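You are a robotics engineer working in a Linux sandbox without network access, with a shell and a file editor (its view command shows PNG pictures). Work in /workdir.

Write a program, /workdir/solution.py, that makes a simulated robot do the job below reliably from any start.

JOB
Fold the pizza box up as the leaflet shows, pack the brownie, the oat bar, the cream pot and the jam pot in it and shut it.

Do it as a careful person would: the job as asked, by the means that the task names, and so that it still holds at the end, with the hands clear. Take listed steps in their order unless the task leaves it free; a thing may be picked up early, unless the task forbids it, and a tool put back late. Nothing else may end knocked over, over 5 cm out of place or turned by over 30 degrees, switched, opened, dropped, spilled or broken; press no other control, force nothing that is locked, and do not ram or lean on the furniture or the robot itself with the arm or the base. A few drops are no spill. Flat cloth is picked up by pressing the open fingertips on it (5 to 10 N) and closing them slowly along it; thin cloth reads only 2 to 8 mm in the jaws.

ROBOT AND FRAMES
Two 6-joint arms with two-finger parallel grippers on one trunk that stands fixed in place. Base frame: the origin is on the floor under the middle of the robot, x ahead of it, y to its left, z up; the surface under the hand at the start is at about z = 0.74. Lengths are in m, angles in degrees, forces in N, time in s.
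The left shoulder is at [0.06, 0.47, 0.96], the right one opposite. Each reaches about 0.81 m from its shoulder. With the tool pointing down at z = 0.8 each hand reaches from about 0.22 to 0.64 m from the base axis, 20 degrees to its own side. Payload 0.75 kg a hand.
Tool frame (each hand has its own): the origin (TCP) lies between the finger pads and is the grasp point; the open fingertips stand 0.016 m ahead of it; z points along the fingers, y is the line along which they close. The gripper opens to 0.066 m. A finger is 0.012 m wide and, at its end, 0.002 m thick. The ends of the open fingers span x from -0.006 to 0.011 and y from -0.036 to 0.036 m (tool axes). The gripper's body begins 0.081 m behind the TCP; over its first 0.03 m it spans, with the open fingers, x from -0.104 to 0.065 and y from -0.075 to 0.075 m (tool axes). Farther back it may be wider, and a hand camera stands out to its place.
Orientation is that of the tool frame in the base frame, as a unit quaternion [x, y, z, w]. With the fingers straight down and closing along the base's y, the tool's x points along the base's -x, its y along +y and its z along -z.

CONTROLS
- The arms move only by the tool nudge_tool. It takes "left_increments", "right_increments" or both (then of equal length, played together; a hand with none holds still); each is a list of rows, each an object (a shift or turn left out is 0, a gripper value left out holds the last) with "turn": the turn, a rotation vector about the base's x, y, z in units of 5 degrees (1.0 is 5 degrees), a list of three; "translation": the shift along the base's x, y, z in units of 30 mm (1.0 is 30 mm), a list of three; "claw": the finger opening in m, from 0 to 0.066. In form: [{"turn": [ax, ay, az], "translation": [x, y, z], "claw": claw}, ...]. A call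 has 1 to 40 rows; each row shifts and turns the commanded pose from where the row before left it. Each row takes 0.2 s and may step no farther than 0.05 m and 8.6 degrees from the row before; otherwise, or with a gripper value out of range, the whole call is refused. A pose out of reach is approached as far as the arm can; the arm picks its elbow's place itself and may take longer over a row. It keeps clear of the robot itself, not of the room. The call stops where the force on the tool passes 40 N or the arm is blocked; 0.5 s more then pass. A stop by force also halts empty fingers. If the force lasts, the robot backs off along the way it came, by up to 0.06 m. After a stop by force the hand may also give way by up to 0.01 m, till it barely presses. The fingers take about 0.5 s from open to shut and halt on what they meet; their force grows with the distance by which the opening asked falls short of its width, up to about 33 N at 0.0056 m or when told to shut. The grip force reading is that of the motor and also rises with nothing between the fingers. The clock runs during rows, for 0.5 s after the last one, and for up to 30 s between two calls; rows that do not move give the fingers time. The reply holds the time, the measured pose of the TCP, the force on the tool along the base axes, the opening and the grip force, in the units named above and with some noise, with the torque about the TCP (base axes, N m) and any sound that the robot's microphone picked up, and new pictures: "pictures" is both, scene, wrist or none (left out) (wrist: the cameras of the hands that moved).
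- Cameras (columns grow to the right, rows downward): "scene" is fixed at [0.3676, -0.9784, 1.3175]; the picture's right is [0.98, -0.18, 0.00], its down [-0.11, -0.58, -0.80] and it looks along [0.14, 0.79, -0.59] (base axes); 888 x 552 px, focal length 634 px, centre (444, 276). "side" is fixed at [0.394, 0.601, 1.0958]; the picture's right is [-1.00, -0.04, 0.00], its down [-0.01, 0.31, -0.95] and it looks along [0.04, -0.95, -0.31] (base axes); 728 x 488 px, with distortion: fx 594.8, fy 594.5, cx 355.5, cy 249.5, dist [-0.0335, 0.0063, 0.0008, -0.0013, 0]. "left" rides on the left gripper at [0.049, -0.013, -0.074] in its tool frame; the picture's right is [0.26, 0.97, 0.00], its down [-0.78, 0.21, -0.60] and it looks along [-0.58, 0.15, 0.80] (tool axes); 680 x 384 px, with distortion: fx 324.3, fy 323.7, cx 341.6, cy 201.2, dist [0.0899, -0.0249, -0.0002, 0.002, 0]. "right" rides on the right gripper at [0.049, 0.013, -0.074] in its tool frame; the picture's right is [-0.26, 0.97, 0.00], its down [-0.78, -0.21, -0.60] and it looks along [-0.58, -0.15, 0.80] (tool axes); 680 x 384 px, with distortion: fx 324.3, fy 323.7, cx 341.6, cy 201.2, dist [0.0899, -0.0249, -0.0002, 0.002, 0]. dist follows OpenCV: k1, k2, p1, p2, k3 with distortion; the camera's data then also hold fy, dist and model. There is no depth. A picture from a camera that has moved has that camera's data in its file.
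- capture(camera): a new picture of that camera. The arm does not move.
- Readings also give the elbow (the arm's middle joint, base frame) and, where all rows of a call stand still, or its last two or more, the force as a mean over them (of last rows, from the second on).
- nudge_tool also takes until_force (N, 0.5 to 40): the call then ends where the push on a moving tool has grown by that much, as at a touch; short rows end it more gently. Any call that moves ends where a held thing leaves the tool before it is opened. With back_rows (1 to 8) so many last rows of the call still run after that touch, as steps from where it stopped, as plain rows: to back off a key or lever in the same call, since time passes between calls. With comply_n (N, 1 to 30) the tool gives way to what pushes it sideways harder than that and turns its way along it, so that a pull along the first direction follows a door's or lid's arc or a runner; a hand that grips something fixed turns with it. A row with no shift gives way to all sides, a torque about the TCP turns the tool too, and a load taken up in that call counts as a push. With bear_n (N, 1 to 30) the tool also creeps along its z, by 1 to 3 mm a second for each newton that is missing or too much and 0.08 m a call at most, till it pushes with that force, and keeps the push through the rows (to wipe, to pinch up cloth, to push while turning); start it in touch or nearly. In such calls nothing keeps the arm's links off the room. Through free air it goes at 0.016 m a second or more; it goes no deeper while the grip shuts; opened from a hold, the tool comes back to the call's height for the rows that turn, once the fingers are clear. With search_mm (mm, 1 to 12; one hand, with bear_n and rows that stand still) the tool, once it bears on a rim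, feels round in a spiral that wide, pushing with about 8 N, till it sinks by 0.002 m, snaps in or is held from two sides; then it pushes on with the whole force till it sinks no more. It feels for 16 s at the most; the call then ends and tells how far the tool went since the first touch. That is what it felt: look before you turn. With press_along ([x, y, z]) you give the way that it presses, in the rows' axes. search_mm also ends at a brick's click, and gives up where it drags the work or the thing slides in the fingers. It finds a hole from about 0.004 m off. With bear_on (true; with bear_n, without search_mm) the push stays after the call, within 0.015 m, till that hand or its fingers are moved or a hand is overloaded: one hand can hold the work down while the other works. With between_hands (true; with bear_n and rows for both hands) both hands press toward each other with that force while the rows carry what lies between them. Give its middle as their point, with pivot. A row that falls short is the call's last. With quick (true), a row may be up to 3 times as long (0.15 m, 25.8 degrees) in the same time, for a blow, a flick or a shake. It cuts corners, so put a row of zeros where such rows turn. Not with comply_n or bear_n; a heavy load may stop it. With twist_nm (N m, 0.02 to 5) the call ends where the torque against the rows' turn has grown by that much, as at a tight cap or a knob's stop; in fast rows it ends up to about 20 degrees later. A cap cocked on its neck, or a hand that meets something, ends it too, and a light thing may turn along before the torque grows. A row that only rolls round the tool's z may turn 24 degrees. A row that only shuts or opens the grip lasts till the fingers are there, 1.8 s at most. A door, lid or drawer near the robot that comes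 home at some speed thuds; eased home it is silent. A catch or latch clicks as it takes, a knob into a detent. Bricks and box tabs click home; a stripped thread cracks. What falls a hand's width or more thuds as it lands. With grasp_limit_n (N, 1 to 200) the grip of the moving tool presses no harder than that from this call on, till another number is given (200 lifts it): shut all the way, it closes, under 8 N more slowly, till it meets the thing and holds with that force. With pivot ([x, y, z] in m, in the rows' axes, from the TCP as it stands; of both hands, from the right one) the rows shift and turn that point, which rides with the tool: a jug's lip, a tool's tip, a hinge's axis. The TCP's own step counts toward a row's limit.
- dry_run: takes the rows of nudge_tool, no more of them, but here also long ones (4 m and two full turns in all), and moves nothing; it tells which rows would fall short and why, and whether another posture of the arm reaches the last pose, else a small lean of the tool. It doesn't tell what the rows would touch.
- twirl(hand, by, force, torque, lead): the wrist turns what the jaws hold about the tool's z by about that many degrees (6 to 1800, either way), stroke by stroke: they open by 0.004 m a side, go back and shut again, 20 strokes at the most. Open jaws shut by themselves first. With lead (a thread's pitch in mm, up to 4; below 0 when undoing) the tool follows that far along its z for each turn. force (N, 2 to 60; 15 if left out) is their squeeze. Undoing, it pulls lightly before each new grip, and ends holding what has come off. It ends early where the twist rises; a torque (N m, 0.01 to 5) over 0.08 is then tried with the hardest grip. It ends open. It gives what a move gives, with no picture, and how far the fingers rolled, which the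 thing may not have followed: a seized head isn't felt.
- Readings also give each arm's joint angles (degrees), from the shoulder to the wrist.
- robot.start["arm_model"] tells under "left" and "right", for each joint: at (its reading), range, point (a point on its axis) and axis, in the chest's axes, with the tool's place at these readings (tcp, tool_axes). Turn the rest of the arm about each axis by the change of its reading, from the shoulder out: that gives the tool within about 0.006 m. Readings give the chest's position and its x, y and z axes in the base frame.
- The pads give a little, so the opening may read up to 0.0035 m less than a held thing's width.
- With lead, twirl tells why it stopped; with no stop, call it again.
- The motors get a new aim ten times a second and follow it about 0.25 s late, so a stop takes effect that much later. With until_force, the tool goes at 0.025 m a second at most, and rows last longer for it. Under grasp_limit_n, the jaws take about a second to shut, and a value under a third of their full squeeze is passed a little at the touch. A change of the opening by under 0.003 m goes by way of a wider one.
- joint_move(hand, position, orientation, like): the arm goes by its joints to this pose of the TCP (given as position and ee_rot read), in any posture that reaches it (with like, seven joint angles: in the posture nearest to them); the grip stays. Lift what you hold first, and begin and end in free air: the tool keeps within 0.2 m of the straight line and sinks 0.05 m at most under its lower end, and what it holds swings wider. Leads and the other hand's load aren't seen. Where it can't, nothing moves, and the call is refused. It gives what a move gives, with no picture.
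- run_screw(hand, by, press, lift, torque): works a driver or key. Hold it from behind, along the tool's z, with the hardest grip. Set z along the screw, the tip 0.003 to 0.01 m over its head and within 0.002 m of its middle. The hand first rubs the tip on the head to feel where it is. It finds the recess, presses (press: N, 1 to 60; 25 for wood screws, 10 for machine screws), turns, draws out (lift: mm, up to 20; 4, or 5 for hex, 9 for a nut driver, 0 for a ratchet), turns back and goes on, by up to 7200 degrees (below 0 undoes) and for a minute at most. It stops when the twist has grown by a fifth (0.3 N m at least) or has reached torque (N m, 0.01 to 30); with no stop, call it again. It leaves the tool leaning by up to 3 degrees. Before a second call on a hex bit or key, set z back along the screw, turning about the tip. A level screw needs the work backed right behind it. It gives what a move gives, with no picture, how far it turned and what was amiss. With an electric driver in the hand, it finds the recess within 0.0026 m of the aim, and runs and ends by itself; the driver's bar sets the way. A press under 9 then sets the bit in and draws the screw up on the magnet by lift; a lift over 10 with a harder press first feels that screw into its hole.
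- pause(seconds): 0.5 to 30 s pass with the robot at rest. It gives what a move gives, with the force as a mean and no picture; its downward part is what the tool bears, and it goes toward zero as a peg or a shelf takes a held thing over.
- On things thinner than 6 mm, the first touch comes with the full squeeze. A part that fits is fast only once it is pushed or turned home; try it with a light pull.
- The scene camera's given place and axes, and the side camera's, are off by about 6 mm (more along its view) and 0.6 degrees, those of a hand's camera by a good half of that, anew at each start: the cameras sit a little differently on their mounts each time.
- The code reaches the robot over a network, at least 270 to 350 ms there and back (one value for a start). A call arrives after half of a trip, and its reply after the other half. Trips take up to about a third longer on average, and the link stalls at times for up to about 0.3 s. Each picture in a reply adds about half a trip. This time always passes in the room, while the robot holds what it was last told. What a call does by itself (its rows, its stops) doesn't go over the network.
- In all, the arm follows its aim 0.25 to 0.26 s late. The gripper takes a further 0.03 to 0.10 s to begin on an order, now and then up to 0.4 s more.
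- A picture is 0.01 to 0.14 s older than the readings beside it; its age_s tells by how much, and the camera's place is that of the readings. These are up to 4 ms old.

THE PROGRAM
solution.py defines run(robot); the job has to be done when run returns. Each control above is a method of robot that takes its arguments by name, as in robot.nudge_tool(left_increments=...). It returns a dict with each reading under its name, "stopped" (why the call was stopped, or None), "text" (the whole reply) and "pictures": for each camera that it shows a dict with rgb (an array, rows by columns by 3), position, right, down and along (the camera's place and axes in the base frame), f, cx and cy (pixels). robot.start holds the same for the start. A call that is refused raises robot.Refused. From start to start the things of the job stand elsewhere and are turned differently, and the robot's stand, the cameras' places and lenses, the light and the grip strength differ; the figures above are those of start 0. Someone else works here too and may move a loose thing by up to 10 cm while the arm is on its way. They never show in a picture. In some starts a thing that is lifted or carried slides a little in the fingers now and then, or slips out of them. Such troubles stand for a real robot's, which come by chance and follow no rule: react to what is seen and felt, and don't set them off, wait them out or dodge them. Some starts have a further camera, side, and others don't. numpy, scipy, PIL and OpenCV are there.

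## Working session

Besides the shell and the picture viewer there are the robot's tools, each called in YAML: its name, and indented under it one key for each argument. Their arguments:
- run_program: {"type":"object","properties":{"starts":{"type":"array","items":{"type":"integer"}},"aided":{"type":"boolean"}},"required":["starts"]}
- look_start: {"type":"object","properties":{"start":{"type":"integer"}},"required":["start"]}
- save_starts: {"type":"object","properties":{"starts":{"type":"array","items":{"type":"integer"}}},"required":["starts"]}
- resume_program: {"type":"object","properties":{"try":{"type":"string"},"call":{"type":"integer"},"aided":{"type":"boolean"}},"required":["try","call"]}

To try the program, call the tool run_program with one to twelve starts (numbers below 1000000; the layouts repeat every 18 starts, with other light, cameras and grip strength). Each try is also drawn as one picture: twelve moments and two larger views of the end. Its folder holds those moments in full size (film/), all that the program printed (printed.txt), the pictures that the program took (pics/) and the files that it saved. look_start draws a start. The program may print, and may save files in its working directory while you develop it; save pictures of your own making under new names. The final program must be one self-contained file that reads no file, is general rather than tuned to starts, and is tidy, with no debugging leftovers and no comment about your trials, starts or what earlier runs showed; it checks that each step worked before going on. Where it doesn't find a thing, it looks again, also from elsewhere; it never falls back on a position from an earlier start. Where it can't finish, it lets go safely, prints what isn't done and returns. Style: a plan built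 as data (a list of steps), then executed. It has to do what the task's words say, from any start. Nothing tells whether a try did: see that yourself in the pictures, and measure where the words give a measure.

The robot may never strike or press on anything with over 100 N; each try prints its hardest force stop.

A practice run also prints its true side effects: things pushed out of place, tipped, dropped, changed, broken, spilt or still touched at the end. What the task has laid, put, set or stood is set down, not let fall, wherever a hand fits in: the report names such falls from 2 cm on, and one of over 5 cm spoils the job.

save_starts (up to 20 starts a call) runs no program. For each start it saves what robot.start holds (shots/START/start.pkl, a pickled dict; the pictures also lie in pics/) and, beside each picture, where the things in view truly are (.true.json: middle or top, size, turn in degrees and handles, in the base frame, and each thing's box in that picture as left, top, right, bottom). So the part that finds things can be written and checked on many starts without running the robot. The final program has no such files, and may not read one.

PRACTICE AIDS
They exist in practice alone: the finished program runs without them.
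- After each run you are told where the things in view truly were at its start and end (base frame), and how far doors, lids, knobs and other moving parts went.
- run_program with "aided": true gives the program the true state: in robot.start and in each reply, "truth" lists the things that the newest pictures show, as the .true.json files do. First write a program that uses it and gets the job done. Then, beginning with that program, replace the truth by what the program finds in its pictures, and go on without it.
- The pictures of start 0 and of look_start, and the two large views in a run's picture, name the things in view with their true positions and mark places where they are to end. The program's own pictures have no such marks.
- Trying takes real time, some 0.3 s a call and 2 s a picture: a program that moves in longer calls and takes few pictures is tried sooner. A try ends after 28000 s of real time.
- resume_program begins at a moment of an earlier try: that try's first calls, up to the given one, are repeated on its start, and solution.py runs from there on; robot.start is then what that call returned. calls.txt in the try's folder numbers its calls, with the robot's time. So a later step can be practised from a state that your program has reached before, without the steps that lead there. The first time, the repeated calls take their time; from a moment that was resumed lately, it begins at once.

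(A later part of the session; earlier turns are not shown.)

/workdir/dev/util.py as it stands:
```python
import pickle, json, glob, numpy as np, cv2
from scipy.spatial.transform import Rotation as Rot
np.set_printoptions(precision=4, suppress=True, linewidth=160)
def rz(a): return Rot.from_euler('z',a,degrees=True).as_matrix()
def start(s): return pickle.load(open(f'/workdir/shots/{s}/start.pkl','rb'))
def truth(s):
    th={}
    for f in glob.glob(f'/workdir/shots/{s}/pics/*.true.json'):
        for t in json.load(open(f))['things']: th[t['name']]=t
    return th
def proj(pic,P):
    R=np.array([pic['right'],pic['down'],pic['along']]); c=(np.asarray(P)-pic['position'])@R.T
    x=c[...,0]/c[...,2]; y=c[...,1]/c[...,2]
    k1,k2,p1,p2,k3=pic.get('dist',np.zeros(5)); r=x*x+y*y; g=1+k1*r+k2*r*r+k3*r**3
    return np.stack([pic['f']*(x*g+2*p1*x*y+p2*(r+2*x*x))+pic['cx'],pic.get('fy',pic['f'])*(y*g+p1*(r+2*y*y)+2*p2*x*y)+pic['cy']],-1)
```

```bash
cd /workdir/dev; cat src/m4_fold.py src/dev.py cal.py x.py e.py
```

```text
def wrench(force, lever, torque=0):
    return np.r_[force, np.cross(lever, force) + torque]


def in_steps(openings):
    """These openings, ending at the last one, with no change of under 3 mm."""
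    steps = [openings[-1]]
    for opening in openings[-2::-1]:
        steps.append(opening if opening - steps[-1] > 3.2 else steps[-1])
    return steps[::-1]


class Bite:
    """A flap's fold with one hand. The inner fingertip pins the card inside the crease, the outer finger takes the
    flap's edge, and the hand rolls and shuts so that neither slides. In the section, u runs outward from the crease."""

    def __init__(self, frame, length, inside, start, side):
        self.frame, self.length, self.side = frame, length, side
        self.pin = vec(-inside, CARD)
        chord = self.edge(start) - self.pin
        rest = np.radians(-np.degrees(np.arcsin(CARD / (chord[0] + 2))))
        self.depth = chord @ [-np.sin(rest), np.cos(rest)]

    def edge(self, angle):
        c, s = np.cos(np.radians(angle)), np.sin(np.radians(angle))
        return vec(self.length * c + CARD / 2 * s, CARD / 2 + self.length * s - CARD / 2 * c)

    def grip(self, angle):
        """The hand's inward lean and its opening with the flap at this angle."""
        chord = self.edge(angle) - self.pin
        slant = np.arcsin(min(1, self.depth / np.linalg.norm(chord)))
        return np.degrees(np.arctan2(chord[1], chord[0]) - slant), np.linalg.norm(chord) * np.cos(slant) - 0.087 * self.depth

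    def pose(self, lean, opening):
        R = turn(-Y, lean)
        return self.frame @ Pose(vec(self.pin[0], 0, self.pin[1]) + R[:, 0] * opening / 2, R @ down(90 * self.side))

    def push(self, pose, press, inward, moment):
        return wrench(self.frame.R @ vec(-inward, 0, -press), self.frame([self.pin[0], 0, self.pin[1]]) - pose.p, -moment * self.frame.R[:, 1])


def crease_frame(sight, name, along=0):
    """On the table under a crease: x outward, y along the crease."""
    panel = PANELS[name]
    R = np.array([panel.out, np.cross(Z, panel.out), Z]).T
    return sight.box @ Pose(panel.crease * [1, 1, 0] + along * R[:, 1], R)


import pickle, time, os
np.set_printoptions(precision=1, suppress=True, linewidth=220)
SH={'right side':'RS','left side':'LS','right front ear':'RFE','left front ear':'LFE','right back ear':'RBE','left back ear':'LBE','front wall':'FW','wall top':'WT','inner wall':'IW','back wall':'BW','right lid wing':'RW','left lid wing':'LW','lid flap':'LF'}
class Dev:
    log=[]; n=0; states={}; th={}; job=None; tag=''; loud=False
def _call(self, control, **kw):
    rep=Dev.call0(self,control,**kw); Dev.n+=1; Dev.job=self
    Dev.log.append((Dev.tag,dict(rep),(control,kw,(self.sight.x.copy(),self.sight.P.astype(np.float64).copy()) if rep.get('pictures') else None),Dev.n))
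    Dev.new={t['name']:t for t in rep.get('truth',[])} if rep.get('pictures') else {}; Dev.th.update(Dev.new)
    return rep
Dev.call0=Cell.call; Cell.call=_call
def _send(self,rows,free,**kw):
    goal=self.goal; rep=Dev.send0(self,rows,free,**kw)
    if Dev.loud or rep["stopped"]:
        B=self.job.sight.box; now=self.pose
        extra=' | '.join(l for l in rep['text'].split('\n') if not l.startswith(('left','right','clock','chest','stopped','stops so','picture','truth')))[:150]
        print(Dev.n,Dev.tag,self.name[0],f"p={B.inv()(now.p)} d={(now.p-goal.p)@B.R} dr={rotvec(now.R@goal.R.T)@B.R} F={(self.reading('wrist_force')@B.R).round()} T={(self.reading('torque')@B.R*10).round()} w={self.width:.1f} g={self.reading('finger_force')}",(rep['stopped'] or '')[:90],extra,tstr() if rep.get('pictures') else '')
    return rep
Dev.send0=Arm.send; Arm.send=_send
def tstr():
    out=' '.join(f"{SH.get(n[10:],n[10:])}={t['now']:.0f}" for n,t in sorted(Dev.new.items()) if 'now' in t and abs(t['now'])>.5)
    if 'pizza box' in Dev.new:
        b=Dev.new['pizza box']; out+=f" box={np.array(b['centre'][:2])*1000} {b['yaw']} tilt={b['tilt']}"
    return out
def tag(t): Dev.tag=t
def snap(job,cam='scene'):
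    pic=job.picture(cam); return pic
def mark(job,name=''):
    S=job.sight
    Dev.states[Dev.n]=dict(x=S.x.copy(),P=S.P.copy(),reply={k:v for k,v in job.reply.items() if k!='pictures'},th=dict(Dev.th),
        extra={k:v for k,v in vars(job).items() if k not in('robot','reply','sight','left','right') and not callable(v)},
        arms={a.name:dict(slack=a.slack,claw=a.claw,q_goal=a.q_goal,load=a.load,goal=(a.goal.p,a.goal.R),aim=(a.aim.p,a.aim.R)) for a in(job.left,job.right)})
    print('MARK',Dev.n,name,'t=%.0f'%job.reply['clock'])
def restore(robot,cls,run,n):
    import glob
    d=[f for f in sorted(glob.glob(f'/workdir/runs/{run}*/states.pkl'))][0]; Dev.states=pickle.load(open(d,'rb')); st=Dev.states[n]; Dev.states={k:v for k,v in Dev.states.items() if k<=n}
    class R:
        start={**st['reply'],**robot.start}
        def __getattr__(s,k): return getattr(robot,k)
    job=cls(R()); job.sight.x,job.sight.P=st['x'],st['P']; Dev.n=n; Dev.th=st['th']; vars(job).update(st['extra'])
    for a in(job.left,job.right):
        v=dict(st['arms'][a.name]); v['goal']=Pose(*v['goal']); v['aim']=Pose(*v['aim']); vars(a).update(v)
    return job
def run(robot):
    try: main(robot)
    finally:
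        Dev.log.append(('start',dict(robot.start),None,-1))
        pickle.dump(Dev.log,open('log.pkl','wb')); pickle.dump(Dev.states,open('states.pkl','wb'))


def calibrate(job):
    S=job.sight; arm=job.right
    print('scene',S.find_box(Picture('scene',job.reply['pictures']['scene']),170,48),S['box'])
    print('wrist',S.update(Picture('right',job.reply['pictures']['right'],arm.q)),S.match)
    job.left.travel(Pose([300,330,1000],down(180)))
    for tgt,az,lean,dist in[((0,40),0,(0,0),280),((0,-110),70,(0,20),200),((0,200),-70,(20,0),210),((0,130),20,(0,-35),200)]:
        R=S.box.R@turn([*lean,0],1)@down(az); look=R@vec(-.58,-.15,.8)
        arm.travel(Pose(S.box([*tgt,0])-look*dist-R@vec(46,13,-90),R))
        pic=job.picture('right'); print(S.see_fingers(pic),S.update(pic),S.match,S['box'],S['right joints'],S['right'])

def truth(name): return Dev.th['pizza box '+name]['now']
def look(job,names=(),shift=8):
    S=job.sight; snap(job); snap(job,'right'); S.doubt(shift,2,{n:(truth(n),4) for n in names})
    ok=S.update(job.picture('right')); ok2=S.update(job.picture('scene'))
    print('  see',int(ok),int(ok2),S['box'],{SH.get(k,k):round(float(S.angles[k]),1) for k in names},'|',tstr()); mark(job)
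FRONT=('front wall','wall top','inner wall')
def edge(L,a):
    c,s=np.cos(np.radians(a)),np.sin(np.radians(a)); return vec(L*c+1.5*s,1.5+L*s-1.5*c)
class Sec:
    def __init__(s,job,name,side=None,along=None,shift=0,leans=(0,50)):
        if along is None: along={'left lid wing':-232,'right lid wing':232}.get(name,0)
        s.job,s.arm,s.F,s.name=job,job.right,crease_frame(job.sight,name,along)@Pose(shift*X),name
        def cost(k):
            s.side=k; return max(abs(q[5])+100*m for q,m in [s.arm.solve(s.pose((-10,4),l,50)) for l in leans])
        s.side=side or min((1,-1),key=cost)
    def pose(s,pin,lean,w):
        R=turn(-Y,lean); return s.F@Pose(vec(pin[0],0,pin[1])+R[:,0]*w/2,R@down(90*s.side))
    def held(s,a,r,at=(0,3.5)):
        R=turn(-Y,a-90); return s.F@Pose(vec(at[0],0,at[1])+R[:,2]*r,R@down(90*s.side))
    def push(s,p,at,n,inw=0,m=0): return wrench(s.F.R@vec(-inw,0,-n),s.F([at[0],0,at[1]])-p.p,-m*s.F.R[:,1])
    def tips(s):
        arm=s.arm; now=s.F.inv()@arm.pose; y=now.R[:,1]*np.sign(now.R[0,1]); return now.p-y*arm.width/2,now.p+y*arm.width/2
    def st(s,t=''):
        a,b=s.tips(); arm=s.arm; u=s.F.inv()(np.array(Dev.th['pizza box '+s.name]['pivot'])*1000)[0]
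        names=FRONT if s.name in FRONT else (s.name,)
        print(Dev.n,Dev.tag,t,f"in({a[0]:.1f},{a[2]:.1f}) out({b[0]:.1f},{b[2]:.1f}) u={u:.1f} F={(arm.reading('wrist_force')@s.F.R)[[0,2]].round()} w={arm.width:.1f} g={arm.reading('finger_force'):.0f}",[truth(n) for n in names])
    def reach(s,P0,w0,h=70):
        arm=s.arm
        if np.linalg.norm(arm.goal.p-P0.p)>130 or np.linalg.norm(rotvec(arm.goal.R@P0.R.T))>60: arm.travel(P0+h*Z,claw=w0)
        else: arm.move(P0+h*Z,claw=w0)
        arm.move(P0+13*Z,step=15); arm.settle(P0+6*Z,tries=2)
def bite(job,name,a0,L,shift=0,roll=50,N=25,P=5,inside=None,top=92,h=70):
    arm=job.right; c=Sec(job,name,shift=shift); tag(f'{SH[name]} bite {a0:.0f}'); e=edge(L,a0)
    inside=inside or min(30,61-e[0]+.087*e[1]); pin=(-inside,3.6); w=e[0]+inside-.087*e[1]
    kw=dict(free=False,pictures='wrist'); l0=-4.2 if a0<5 else -.5
    P0=c.pose(pin,l0,66)+(1.5*Z if a0<5 else 0); c.reach(P0,66,h)
    arm.move(P0+.5*Z,step=4,free=False)
    if a0<5:
        arm.move(P0,wait=2,push=c.push(P0,(66-inside,0),N-8),**kw); zt=c.tips()[1][2]; c.st('A')
        P0=c.pose(pin,-.5,66); arm.move(P0,wait=1,push=c.push(P0,pin,N),**kw); zp=c.tips()[0][2]; c.st('B')
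        l0=-np.degrees((zp-zt)/w); P0=c.pose(pin,l0,66)
    arm.move(P0,wait=2,push=c.push(P0,pin,N),**kw); c.st(f'press {l0:.1f}')
    P1=c.pose(pin,l0,w-1); arm.move(P1,claw=8,wait=4,push=c.push(P1,pin,N,P),grasp_limit_n=12,**kw); c.st(f'squeeze {w:.1f}')
    ins=inside-(w-1.2-arm.width)
    depth=(e-[-ins,3])@[-np.sin(np.radians(l0)),np.cos(np.radians(l0))]
    A=np.arange(0,130,.5); C=np.array([edge(L,a)-[-ins,3] for a in A]); n=np.linalg.norm(C,axis=1); sl=np.arcsin(np.minimum(1,depth/n)); LEAN=np.degrees(np.arctan2(C[:,1],C[:,0])-sl)
    roll=min(roll,np.interp(top,A,LEAN))
    for lo,hi,G in((l0,8,12),(8,22,9),(22,roll,6)):
        ls=np.linspace(lo,hi,int((hi-lo)/4)+2)[1:]; ws=np.interp(ls,LEAN,n*np.cos(sl)-.087*depth)-1
        path=[c.pose(pin,l,x) for l,x in zip(ls,ws)]; r=arm.move(*path,push=c.push(path[-1],pin,N,P,100+3*hi),grasp_limit_n=G,**kw); c.st(f'roll {hi:.0f} want {np.interp(hi,LEAN,A):.0f} {ws[-1]:.1f}')
        if r['stopped']: break
    w=min(66,arm.width+16); back=max(0,hi-(25 if a0>15 else 0))
    arm.move(c.pose(pin,back,w)+5*Z,claw=w,push=np.zeros(6),free=False,wait=1,grasp_limit_n=200); arm.move(arm.goal+-40*arm.goal.R[:,2],P0+(h+10)*Z,claw=[arm.claw,66])
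    look(job,FRONT if name in FRONT else (name,))
def clamp_pose(job,name,angles,r,side,along=0):
    pn=PANELS[name]; R=np.array([pn.out,np.cross(Z,pn.out),Z]).T
    return job.sight.box@folded({**job.sight.angles,**angles})[name]@Pose(pn.crease+r*pn.out+along*R[:,1],R@turn(Y,90)@down(90*side))
def curl(job,to=158,hold=8):
    arm=job.right; c=Sec(job,'front wall',leans=(0,65)); tag('curl'); kw=dict(free=False,pictures='wrist')
    def at(T,r=20):
        f=max(0,(T-90)*.6+8); return clamp_pose(job,'inner wall',dict(zip(FRONT,(f,(T-f)/2+5,(T-f)/2-5))),r,c.side)+1*Z
    print([arm.solve(at(T)) for T in(85,to)])
    arm.move(at(85,75),claw=66); arm.move(at(85,14),step=10); arm.settle(at(85,14)); arm.move(arm.goal,claw=0,wait=3,**kw); c.st('clamp')
    for part in np.array_split(np.linspace(85,to,13)[1:],3): arm.move(*[at(T,14) for T in part],**kw); c.st(f'{part[-1]:.0f}')
    job.call('pause',seconds=hold)
    arm.move(*[at(T,14) for T in np.linspace(to,88,8)[1:]],**kw); c.st('back'); arm.move(arm.goal,claw=40,wait=3,free=False); arm.move(arm.goal+70*Z,claw=[66])
    look(job,FRONT)
def shove(job,name,xy,yaw):
    S=job.sight; arm=job.right; c=Sec(job,name,leans=(0,)); a=S.angles[name]; tag('shove')
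    P=c.held(a,25); arm.travel(P+60*Z,claw=30); arm.move(P,step=10); arm.settle(P); arm.move(arm.goal,claw=0,wait=3,free=False)
    B=Pose([*xy,S.box.p[2]],turn(Z,yaw)); arm.move(B@S.box.inv()@P,step=8,spin=3,free=False,wait=2); arm.move(arm.goal,claw=30,wait=3,free=False); arm.move(arm.goal+70*Z,claw=66)
    S.x[S.index['box'][[0,1,3]]]=*xy,yaw; look(job,(name,))

def main(robot):
    job=restore(robot,Cell,'030',273); Dev.loud=False
    bite(job,'wall top',22,45.5,shift=2)
    curl(job)
```

View /workdir/dev/a.png

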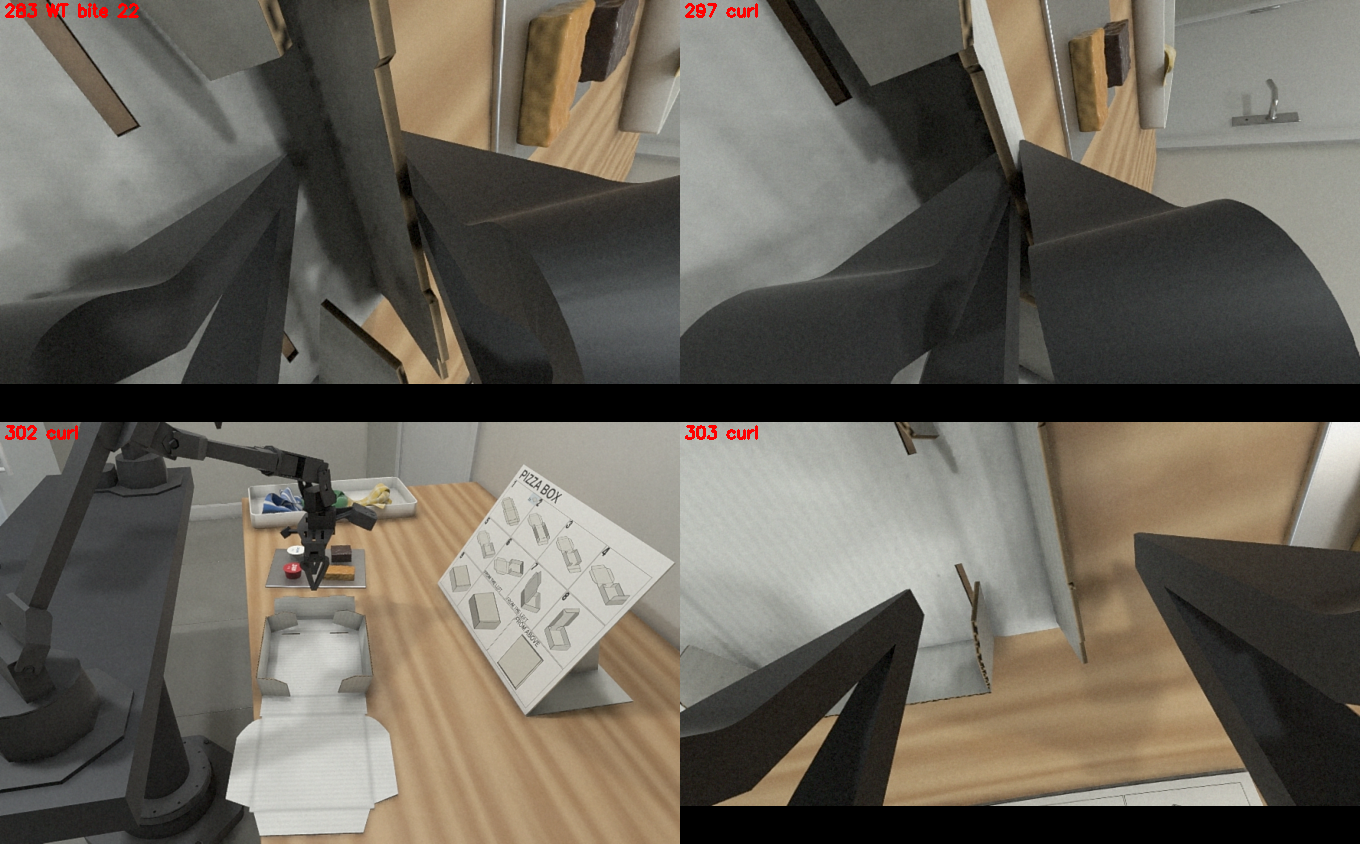

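```bash
cd /workdir/dev; cat x_old.py; cat v.py; ls ../runs | tail -8; ls ../start0/pics; tail -30 ../runs/035*/printed.txt
```

```text
def look(job,folds={},shift=8):
    S=job.sight; S.doubt(shift,2,folds); pic=job.picture('right'); ok=S.update(pic); t=tstr()
    pic=job.picture('scene'); ok2=S.update(pic)
    if Dev.loud or not(ok and ok2): print('  see',int(ok),int(ok2),S['box'],{SH.get(k,k):round(float(S.angles[k]),1) for k in folds},'|',tstr())
def edge(L,a):
    c,s=np.cos(np.radians(a)),np.sin(np.radians(a)); return vec(L*c+1.5*s,1.5+L*s-1.5*c)
def truth(name): return Dev.th['pizza box '+name]['now']
class Sec:
    def __init__(s,job,name,side,along=0):
        s.job,s.arm,s.F,s.side=job,job.right,crease_frame(job.sight,name,along),side
        if name=='wall top': s.F=s.F@Pose(3.5*X)
    def pose(s,pin,lean,w):
        R=turn(-Y,lean); return s.F@Pose(vec(pin[0],0,pin[1])+R[:,0]*w/2,R@down(90*s.side))
    def held(s,a,r,lift=2):
        R=turn(-Y,a-90); return s.F@Pose(vec(0,0,1.5+lift)+R[:,2]*r,R@down(90*s.side))
    def push(s,p,at,n,inw=0,m=0): return wrench(s.F.R@vec(-inw,0,-n),s.F([at[0],0,at[1]])-p.p,-m*s.F.R[:,1])
    def st(s,t=''):
        arm=s.arm; now=s.F.inv()@arm.pose; y=now.R[:,1]*np.sign(now.R[0,1]); a,b=now.p-y*arm.width/2,now.p+y*arm.width/2
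        print(Dev.n,Dev.tag,t,f"in({a[0]:.1f},{a[2]:.1f}) out({b[0]:.1f},{b[2]:.1f}) F={(arm.reading('wrist_force')@s.F.R)[[0,2]].round()} w={arm.width:.1f} g={arm.reading('finger_force'):.0f}",tstr())
    def reach(s,P0,w0):
        arm=s.arm
        if np.linalg.norm(arm.goal.p-P0.p)>110 or np.linalg.norm(rotvec(arm.goal.R@P0.R.T))>60: arm.travel(P0+70*Z,claw=w0)
        else: arm.move(P0+70*Z,claw=w0)
        arm.move(P0+13*Z,step=15); arm.settle(P0+6*Z,tries=2)
def bite(job,name,start,roll,L=43.3,inside=17,side=1,N=22,P=5,G=20,along=0,close=False,pics='wrist'):
    S=job.sight; arm=job.right; c=Sec(job,name,side,along); pin=(-inside,4); Dev.loud=False; tag(f'{SH[name]}{start:.0f}')
    e=edge(L,start); w=e[0]+inside-0.087*e[1]; l0=np.degrees((min(2.5,1+e[1]*.15)-3)/w)
    depth=(e-[-inside,3])@[-np.sin(np.radians(l0)),np.cos(np.radians(l0))]
    def chord(lean,ins):
        A=np.arange(0,130,.5); C=np.array([edge(L,a)-[-ins,3] for a in A]); n=np.linalg.norm(C,axis=1); sl=np.arcsin(np.minimum(1,depth/n))
        LEAN=np.degrees(np.arctan2(C[:,1],C[:,0])-sl); return np.interp(lean,LEAN,n*np.cos(sl)-.087*depth),np.interp(lean,LEAN,A)
    w0=min(66,w+7); P0=c.pose(pin,l0,w0); c.reach(P0,w0)
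    bear=dict(free=False,bear_n=N,press_along=[0,0,-1])
    arm.move(P0+.5*Z,step=4,free=False); arm.move(P0,wait=2,push=c.push(P0,pin,N),free=False)
    shut=chord(l0,1)[0]-8
    P1=c.pose(pin,l0,w-3); arm.move(P1,claw=shut,wait=4,push=c.push(P1,pin,N,P),grasp_limit_n=G,**bear); c.st(f'touch {w:.1f}')
    if close:
        ws=np.linspace(arm.width,2,int((arm.width-2)/3.3)+1)[1:]
        for part in np.array_split(ws,2):
            arm.move(*[c.pose(pin,0,x) for x in part],claw=[max(0,x-6) for x in part],wait=2,push=c.push(c.pose(pin,0,part[-1]),pin,N-6,3),pictures=pics,free=False,grasp_limit_n=200); c.st(f'close {part[-1]:.0f}')
        arm.move(arm.goal,claw=20,wait=2,push=np.zeros(6),free=False); th=[85]
    else:
        ins=max(1,inside-(w-2.5-arm.width)); leans=np.linspace(l0,roll,int(roll/4)+2)[1:]; ws,th=np.array([chord(l,ins) for l in leans]).T; ws-=2.5
        for part in np.array_split(np.arange(len(leans)),1 if roll<20 else 2):
            path=[c.pose(pin,leans[i],ws[i]) for i in part]; arm.move(*path,push=c.push(path[-1],pin,N,P,200),pictures=pics,**bear); c.st(f'want {th[part[-1]]:.0f} {ws[part[-1]]:.1f}')
        l=max(0,roll-28); w=arm.width; w2=min(66,w+12)
        arm.move(c.pose(pin,l+3,w),push=c.push(arm.goal,pin,10),free=False,spin=5,grasp_limit_n=3)
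        arm.move(c.pose(pin,l,w2-6)+3*Z,claw=w2,wait=2,push=np.zeros(6),free=False,grasp_limit_n=200)
    arm.move(arm.goal+-arm.goal.R[:,2]*45,Pose(P0.p+70*Z,P0.R),claw=[arm.claw,66])
    if name=='wall top':
        snap(job); hooklook(job,truth('wall top')+truth('inner wall')); mark(job); return truth('wall top')+truth('inner wall')
    snap(job); look(job,{name:(truth(name),5)}); mark(job)
    return truth(name)
def overfold(job,name,side,to=137,r=20,L=43.3,along=0,hold=8):
    S=job.sight; arm=job.right; c=Sec(job,name,side,along); a=S.angles[name]; tag(f'{SH[name]}over'); Dev.loud=False
    a1=max(a,75); e=edge(L,a); w=min(66,2*(abs(e[0]-(r+12)*np.cos(np.radians(a1)))+12))
    arm.move(c.held(a1,L+25),claw=w); arm.move(c.held(a1,r),step=10); arm.settle(c.held(a1,r)); arm.move(arm.goal,claw=0,wait=3,free=False,pictures='wrist'); c.st('clamp')
    arm.move(*[c.held(x,r) for x in np.linspace(a1,to,9)[1:]],free=False,pictures='both'); c.st('over'); job.call('pause',seconds=hold)
    arm.move(*[c.held(x,r) for x in np.linspace(to,88,6)[1:]],free=False); arm.move(arm.goal,claw=30,wait=3,free=False); arm.move(arm.goal+60*Z,claw=[66])
    look(job,{name:(.62*to-5,10)}); mark(job)
def ear(job,name,to=137,N=12,hold=6):
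    S=job.sight; arm=job.right; tag(SH[name]); Dev.loud=False
    sx=1 if 'right' in name else -1; sy=-1 if 'front' in name else 1
    H=vec(86.5*sx,88*sy,0); ex,ey=-sx*X,-sy*Y; wall=S.angles[PANELS[name].parent]
    d=lambda e: np.sin(np.radians(e))*ex-np.cos(np.radians(e))*ey
    n=lambda e: d(e-90)
    pin=H+36*d(to+3)+4*Z; top=H-40*np.cos(np.radians(wall))*ex
    def grip(e):
        C=top+(H-top)*max(0,(e-70)/(to-70))+(30+6*max(0,e)/to)*d(e)+1.5*n(e)+4*Z
        for _ in range(3): C2=C+n(e)*(12*abs(np.cross(unit(C2-pin if _ else C-pin),n(e))[2]))*min(1,(to-e)/30)
        a=unit(C2-pin); w=np.linalg.norm(C2-pin)
        return a,max(3,w-3.5*min(1,w/20))
    def pose(a,w,s,lean=4):
        R=turn(np.cross(a,Z),lean); az=np.degrees(np.arctan2(a[1],a[0]))+90*s
        return S.box@Pose(pin+R@a*w/2,R@down(az))
    es=np.linspace(0,to,15); grips=[grip(e) for e in es]; a0=unit(turn(Z,14*sx*-sy)@grips[0][0]); 
    s=min((1,-1),key=lambda s:max(abs(arm.solve(pose(*g,s))[0][5])+100*arm.solve(pose(*g,s))[1] for g in(grips[0],grips[7],grips[-1])))
    print(SH[name],'side',s,[(round(np.degrees(np.arctan2(a[1],a[0]))),round(w)) for a,w in [(a0,66)]+grips[::2]],arm.solve(pose(*grips[0],s))[0],arm.solve(pose(*grips[-1],s))[0])
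    P0=pose(a0,66,s); arm.travel(P0+65*Z,claw=66); arm.move(P0+13*Z,step=15); arm.settle(P0+6*Z,tries=2)
    push=lambda p,f: wrench(vec(0,0,-f),S.box(pin)-p.p)
    arm.move(P0+.5*Z,step=4,free=False); arm.move(P0,wait=2,push=push(P0,N),free=False)
    claws=np.array(in_steps([min(66,w) for a,w in grips])); Dev.loud=True
    for part in np.array_split(np.arange(15),3):
        path=[pose(grips[i][0],claws[i],s) for i in part]; arm.move(*path,claw=claws[part],push=push(path[-1],N),free=False,pictures='wrist',wait=1,spin=5)
    Dev.loud=False; job.call('pause',seconds=hold)
    back=list(range(13,5,-1)); path=[pose(grips[i][0],claws[i],s) for i in back]
    arm.move(*path,claw=claws[back],push=push(path[-1],N),free=False,wait=1)
    arm.move(arm.goal+3*Z,push=np.zeros(6),free=False); arm.move(arm.goal+70*Z,step=15); arm.move(arm.goal+10*Z,claw=66)
    look(job,{name:(78,12),PANELS[name].parent:(wall,3)}); mark(job)

def drag(job,xy,N=12):
    S=job.sight; arm=job.right; tag('drag'); d=vec(*xy,S.box.p[2])-S.box.p
    P0=S.box@Pose(vec(0,40,4),down(0)); arm.travel(P0+70*Z,claw=66); arm.move(P0+13*Z,step=15); arm.settle(P0+6*Z,tries=1)
    arm.move(P0+.5*Z,step=4,free=False); arm.move(P0,wait=2,push=wrench(-N*Z,0*Z),free=False)
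    arm.move(P0+d,step=6,push=wrench(N*(.5*unit(d)-Z),0*Z),free=False,wait=1); arm.move(arm.goal+3*Z,push=np.zeros(6),free=False); arm.move(arm.goal+110*Z)
    S.x[S.index['box'][:2]]+=d[:2]; look(job); mark(job)
def shove(job,name,xy,yaw,side=1):
    S=job.sight; arm=job.right; c=Sec(job,name,side); a=S.angles[name]; tag('shove')
    P=c.held(a,25); arm.travel(P+60*Z,claw=30); arm.move(P,step=10); arm.settle(P); arm.move(arm.goal,claw=0,wait=3,free=False)
    B=Pose([*xy,S.box.p[2]],turn(Z,yaw)); arm.move(B@S.box.inv()@P,step=8,spin=3,free=False,wait=2); arm.move(arm.goal,claw=30,wait=3,free=False); arm.move(arm.goal+70*Z,claw=66)
    S.x[S.index['box'][[0,1,3]]]=*xy,yaw; look(job,{name:(a,3)}); mark(job)
def hooklook(job,a):
    look(job,{'wall top':(a/2,7),'inner wall':(a/2,7),'front wall':(job.sight.angles['front wall'],2)})
# usage: v.py run cols width  n:cam[:x0,y0,x1,y1] ...
import sys,glob
from util import *
run=sorted(glob.glob(f'/workdir/runs/{int(sys.argv[1]):03d}_*'))[0]; cols,w=int(sys.argv[2]),int(sys.argv[3])
log=pickle.load(open(run+'/log.pkl','rb')); ims=[]
ent={e[3] if len(e)>3 else i+1:e for i,e in enumerate(log)}
for a in sys.argv[4:]:
    t=a.split(':'); cam={'r':'right','l':'left','s':'scene','d':'side'}[t[1]]
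    ns=[int(t[0])] if '-' not in t[0] else range(int(t[0].split('-')[0]),int(t[0].split('-')[1])+1)
    for n in ns:
        if n not in ent or cam not in ent[n][1].get('pictures',{}): continue
        im=ent[n][1]['pictures'][cam]['rgb'][:,:,::-1]
        if len(t)>2: c=list(map(int,t[2].split(','))); im=im[c[1]:c[3],c[0]:c[2]]
        im=(255*(im/255.)**.8).astype(np.uint8)
        im=cv2.resize(im,(w,int(im.shape[0]*w/im.shape[1])),interpolation=cv2.INTER_AREA if w<im.shape[1] else cv2.INTER_CUBIC)
        cv2.putText(im,f'{n} {ent[n][0]}',(4,16),0,.55,(0,0,255),2); ims.append(im)
h=max(i.shape[0] for i in ims); ims=[np.pad(i,((0,h-i.shape[0]),(0,0),(0,0))) for i in ims]
while len(ims)%cols: ims.append(np.zeros_like(ims[0]))
cv2.imwrite('/workdir/dev/a.png',np.vstack([np.hstack(ims[r:r+cols]) for r in range(0,len(ims),cols)]))
028_start0
029_start0
030_start0
031_start0
032_start0
033_start0
034_start0
035_start0
000_left.json
000_left.png
000_right.json
000_right.png
000_scene.json
000_scene.png
000_side.json
000_side.png
279 WT bite 22 press -0.5 in(-20.6,3.5) out(45.3,3.0) u=-3.2 F=[ 9. 30.] w=65.9 g=0 [-0.2, 21.9, 0.5]
280 WT bite 22 squeeze 61.0 in(-21.5,3.7) out(39.2,3.3) u=-4.4 F=[14. 19.] w=60.7 g=10 [-0.1, 22.5, 0.5]
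281 WT bite 22 roll 8 want 35 59.3 in(-22.3,3.5) out(36.3,11.5) u=-4.4 F=[13. 19.] w=59.2 g=9 [-0.1, 31.2, 4.2]
282 WT bite 22 roll 22 want 55 55.1 in(-22.4,4.1) out(28.5,24.6) u=-5.3 F=[14. 19.] w=54.8 g=7 [-0.1, 46.2, 10.6]
283 WT bite 22 roll 47 want 92 44.0 in(-22.5,4.9) out(-2.7,26.0) u=-5.5 F=[ 4. 22.] w=28.9 g=0 [-0.1, 103.5, 11.1]
  see 1 1 [ 437.6 -297.   740.3  171.6] {'FW': 1.2, 'WT': 57.4, 'IW': 0.8} | FW=1 IW=1 LBE=76 LFE=79 LS=74 RBE=76 RFE=75 RS=82 WT=58 box=[ 437. -298.] 171.0 tilt=0
MARK 289  t=628
[(array([39.9, 46.4, 71. , -5.3, 66.9, 50.2]), np.float64(0.00025694097228928456)), (array([ 11.9,  42.9, 111.8,  96.5,  62.7, -62.4]), np.float64(0.0005050339983229178))]
294 curl clamp in(48.1,27.9) out(50.0,27.7) u=0.8 F=[-6.  7.] w=1.9 g=33 [-0.1, 74.1, 9.0]
295 curl 109 in(36.0,30.9) out(37.8,31.5) u=0.2 F=[ 6. -4.] w=1.9 g=33 [4.9, 95.5, 7.6]
296 curl 134 in(25.4,42.6) out(26.7,43.9) u=-0.8 F=[1. 2.] w=1.9 g=33 [7.4, 113.3, 8.3]
297 curl 158 in(15.0,48.8) out(15.7,50.5) u=-2.9 F=[1. 6.] w=1.9 g=33 [13.1, 127.3, 9.4]
299 curl back in(47.3,29.1) out(49.2,29.1) u=4.3 F=[-6.  2.] w=1.9 g=33 [0.2, 85.4, 2.9]
  see 1 1 [ 436.4 -292.5  740.3  171.7] {'FW': 0.1, 'WT': 72.2, 'IW': 0.9} | IW=1 LBE=76 LFE=80 LS=74 RBE=76 RFE=75 RS=82 WT=72 box=[ 436. -293.] 171.0 tilt=0
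MARK 305  t=661
```

```bash
cd /workdir; python3 -c "
import json,glob
f=sorted(glob.glob('shots/0/pics/*scene*.true.json'))
print(f)
d=json.load(open(f[0]))
for t in (d if isinstance(d,list) else d.get('things',d)): print(t)
"
```

```text
['shots/0/pics/000_scene.true.json']
{'name': 'pizza box', 'centre': [0.462, -0.25, 0.741], 'size': [0.173, 0.183, 0.003], 'yaw': 169.0, 'tilt': 0, 'foot_top_z': [0.74, 0.743], 'box': [358, 256, 488, 335]}
{'name': 'brownie', 'centre': [0.557, 0.09, 0.757], 'size': [0.052, 0.052, 0.024], 'yaw': -98.0, 'tilt': 0, 'foot_top_z': [0.745, 0.769], 'box': [432, 161, 460, 184]}
{'name': 'pizza box inside', 'top': [0.462, -0.252, 0.743], 'size': [0.146, 0.146], 'yaw': 169.0}
{'name': 'oat bar', 'centre': [0.535, 0.0, 0.755], 'size': [0.075, 0.04, 0.02], 'yaw': -15.0, 'tilt': 0, 'foot_top_z': [0.745, 0.765], 'box': [421, 187, 464, 208]}
{'name': 'cream pot', 'centre': [0.449, 0.113, 0.755], 'size': [0.045, 0.045, 0.021], 'yaw': -102.0, 'tilt': 0, 'foot_top_z': [0.745, 0.766], 'box': [375, 162, 399, 182]}
{'name': 'jam pot', 'centre': [0.431, 0.025, 0.755], 'size': [0.045, 0.045, 0.021], 'yaw': -102.0, 'tilt': 0, 'foot_top_z': [0.745, 0.766], 'box': [370, 184, 395, 206]}
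{'name': 'pizza box right side', 'centre': [0.356, -0.23, 0.741], 'moves': 'turns', 'axis': [0.19, 0.98, 0.0], 'pivot': [0.377, -0.234, 0.741], 'now': 0.0, 'shut_open': [90.0, 0.0], 'box': [327, 258, 371, 334]}
{'name': 'pizza box right front ear', 'centre': [0.378, -0.116, 0.741], 'handles': [[0.386, -0.097, 0.741]], 'moves': 'turns', 'axis': [0.98, -0.19, 0.0], 'pivot': [0.372, -0.143, 0.741], 'now': -0.0, 'shut_open': [90.0, 0.0], 'box': [346, 238, 373, 258]}
{'name': 'pizza box front wall', 'centre': [0.484, -0.139, 0.741], 'moves': 'turns', 'axis': [0.98, -0.19, 0.0], 'pivot': [0.48, -0.16, 0.741], 'now': -0.0, 'shut_open': [90.0, 0.0], 'box': [371, 241, 482, 257]}
{'name': 'pizza box wall top', 'centre': [0.488, -0.114, 0.741], 'moves': 'turns', 'axis': [0.98, -0.19, 0.0], 'pivot': [0.488, -0.118, 0.741], 'now': 0.0, 'shut_open': [90.0, 0.0], 'box': [376, 239, 478, 241]}
{'name': 'pizza box right back ear', 'centre': [0.335, -0.34, 0.741], 'handles': [[0.336, -0.359, 0.741]], 'moves': 'turns', 'axis': [-0.98, 0.19, 0.0], 'pivot': [0.339, -0.316, 0.741], 'now': 0.0, 'shut_open': [90.0, 0.0], 'box': [325, 332, 356, 360]}
{'name': 'pizza box back wall', 'centre': [0.441, -0.361, 0.741], 'moves': 'turns', 'axis': [-0.98, 0.19, 0.0], 'pivot': [0.445, -0.34, 0.741], 'now': -0.0, 'shut_open': [90.0, 0.0], 'box': [355, 334, 488, 358]}
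{'name': 'pizza box inner wall', 'centre': [0.493, -0.09, 0.741], 'handles': [[0.495, -0.077, 0.741]], 'moves': 'turns', 'axis': [0.98, -0.19, 0.0], 'pivot': [0.489, -0.111, 0.741], 'now': 0.0, 'shut_open': [90.0, 0.0], 'box': [377, 225, 478, 239]}
{'name': 'snack tray', 'centre': [0.494, 0.057, 0.742], 'size': [0.19, 0.23, 0.005], 'yaw': -102.0, 'tilt': 0, 'foot_top_z': [0.74, 0.745], 'box': [346, 166, 478, 218]}
{'name': 'pizza box left side', 'centre': [0.569, -0.27, 0.741], 'moves': 'turns', 'axis': [-0.19, -0.98, 0.0], 'pivot': [0.547, -0.266, 0.741], 'now': 0.0, 'shut_open': [90.0, 0.0], 'box': [481, 258, 518, 334]}
{'name': 'pizza box left front ear', 'centre': [0.59, -0.157, 0.741], 'handles': [[0.585, -0.135, 0.741]], 'moves': 'turns', 'axis': [0.98, -0.19, 0.0], 'pivot': [0.586, -0.184, 0.741], 'now': -0.0, 'shut_open': [90.0, 0.0], 'box': [482, 238, 507, 258]}
```

```bash
cd /workdir/dev; python3 - <<'E'
import pickle,cv2,numpy as np,glob
log=pickle.load(open(glob.glob('/workdir/runs/035*/log.pkl')[0],'rb'))
for e in log:
    if e[3]==302:
        im=e[1]['pictures']['scene']['rgb'][:,:,::-1]
        c=im[40:400,560:888]
        cv2.imwrite('a.png',cv2.resize(c,None,fx=3,fy=3,interpolation=cv2.INTER_CUBIC))
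        for t in e[1]['truth']:
            if 'now' in t: print(t['name'],t['now'],t['shut_open'])
E
ls b.png; ls /workdir /workdir/runs/035*
```

```text
pizza box inner wall 1.2 [90.0, 0.0]
pizza box wall top 72.3 [90.0, 0.0]
pizza box front wall 0.2 [90.0, 0.0]
pizza box left front ear 79.8 [90.0, 0.0]
pizza box right front ear 75.3 [90.0, 0.0]
pizza box left side 74.4 [90.0, 0.0]
pizza box right side 81.8 [90.0, 0.0]
pizza box left back ear 75.6 [90.0, 0.0]
pizza box right back ear 75.8 [90.0, 0.0]
b.png
/workdir:
__pycache__
dev
pics
runs
shots
solution.py
start0

/workdir/runs/035_start0:
calls.txt
film
film.png
log.pkl
pics
printed.txt
solution.py
states.pkl
```

View /workdir/dev/b.png

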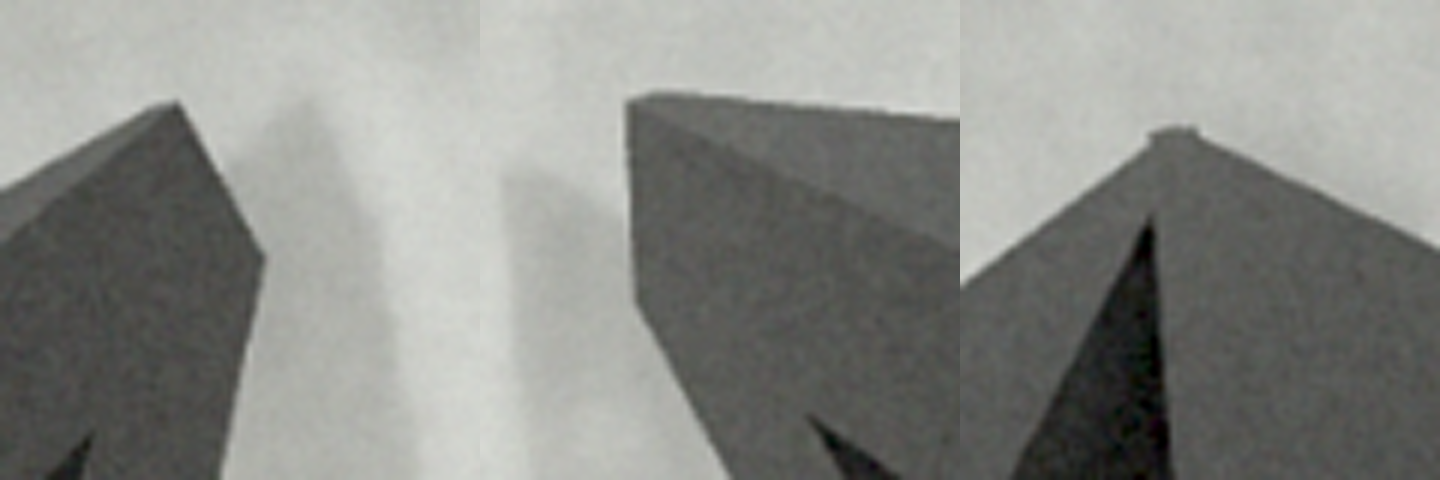

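View /workdir/dev/a.png

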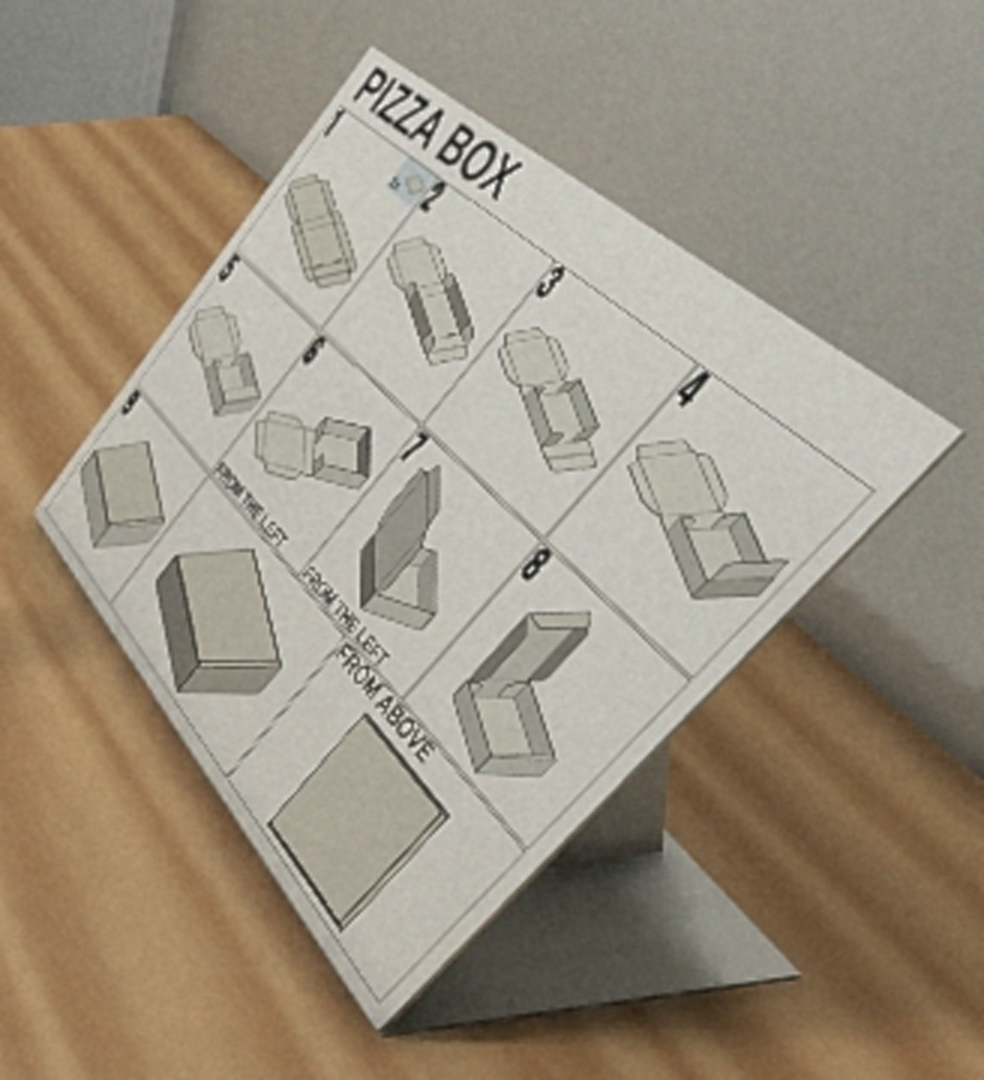

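```bash
ls /workdir/pics | head; ls /workdir/runs/001*/pics | head -30
```

```text
(no output)
```

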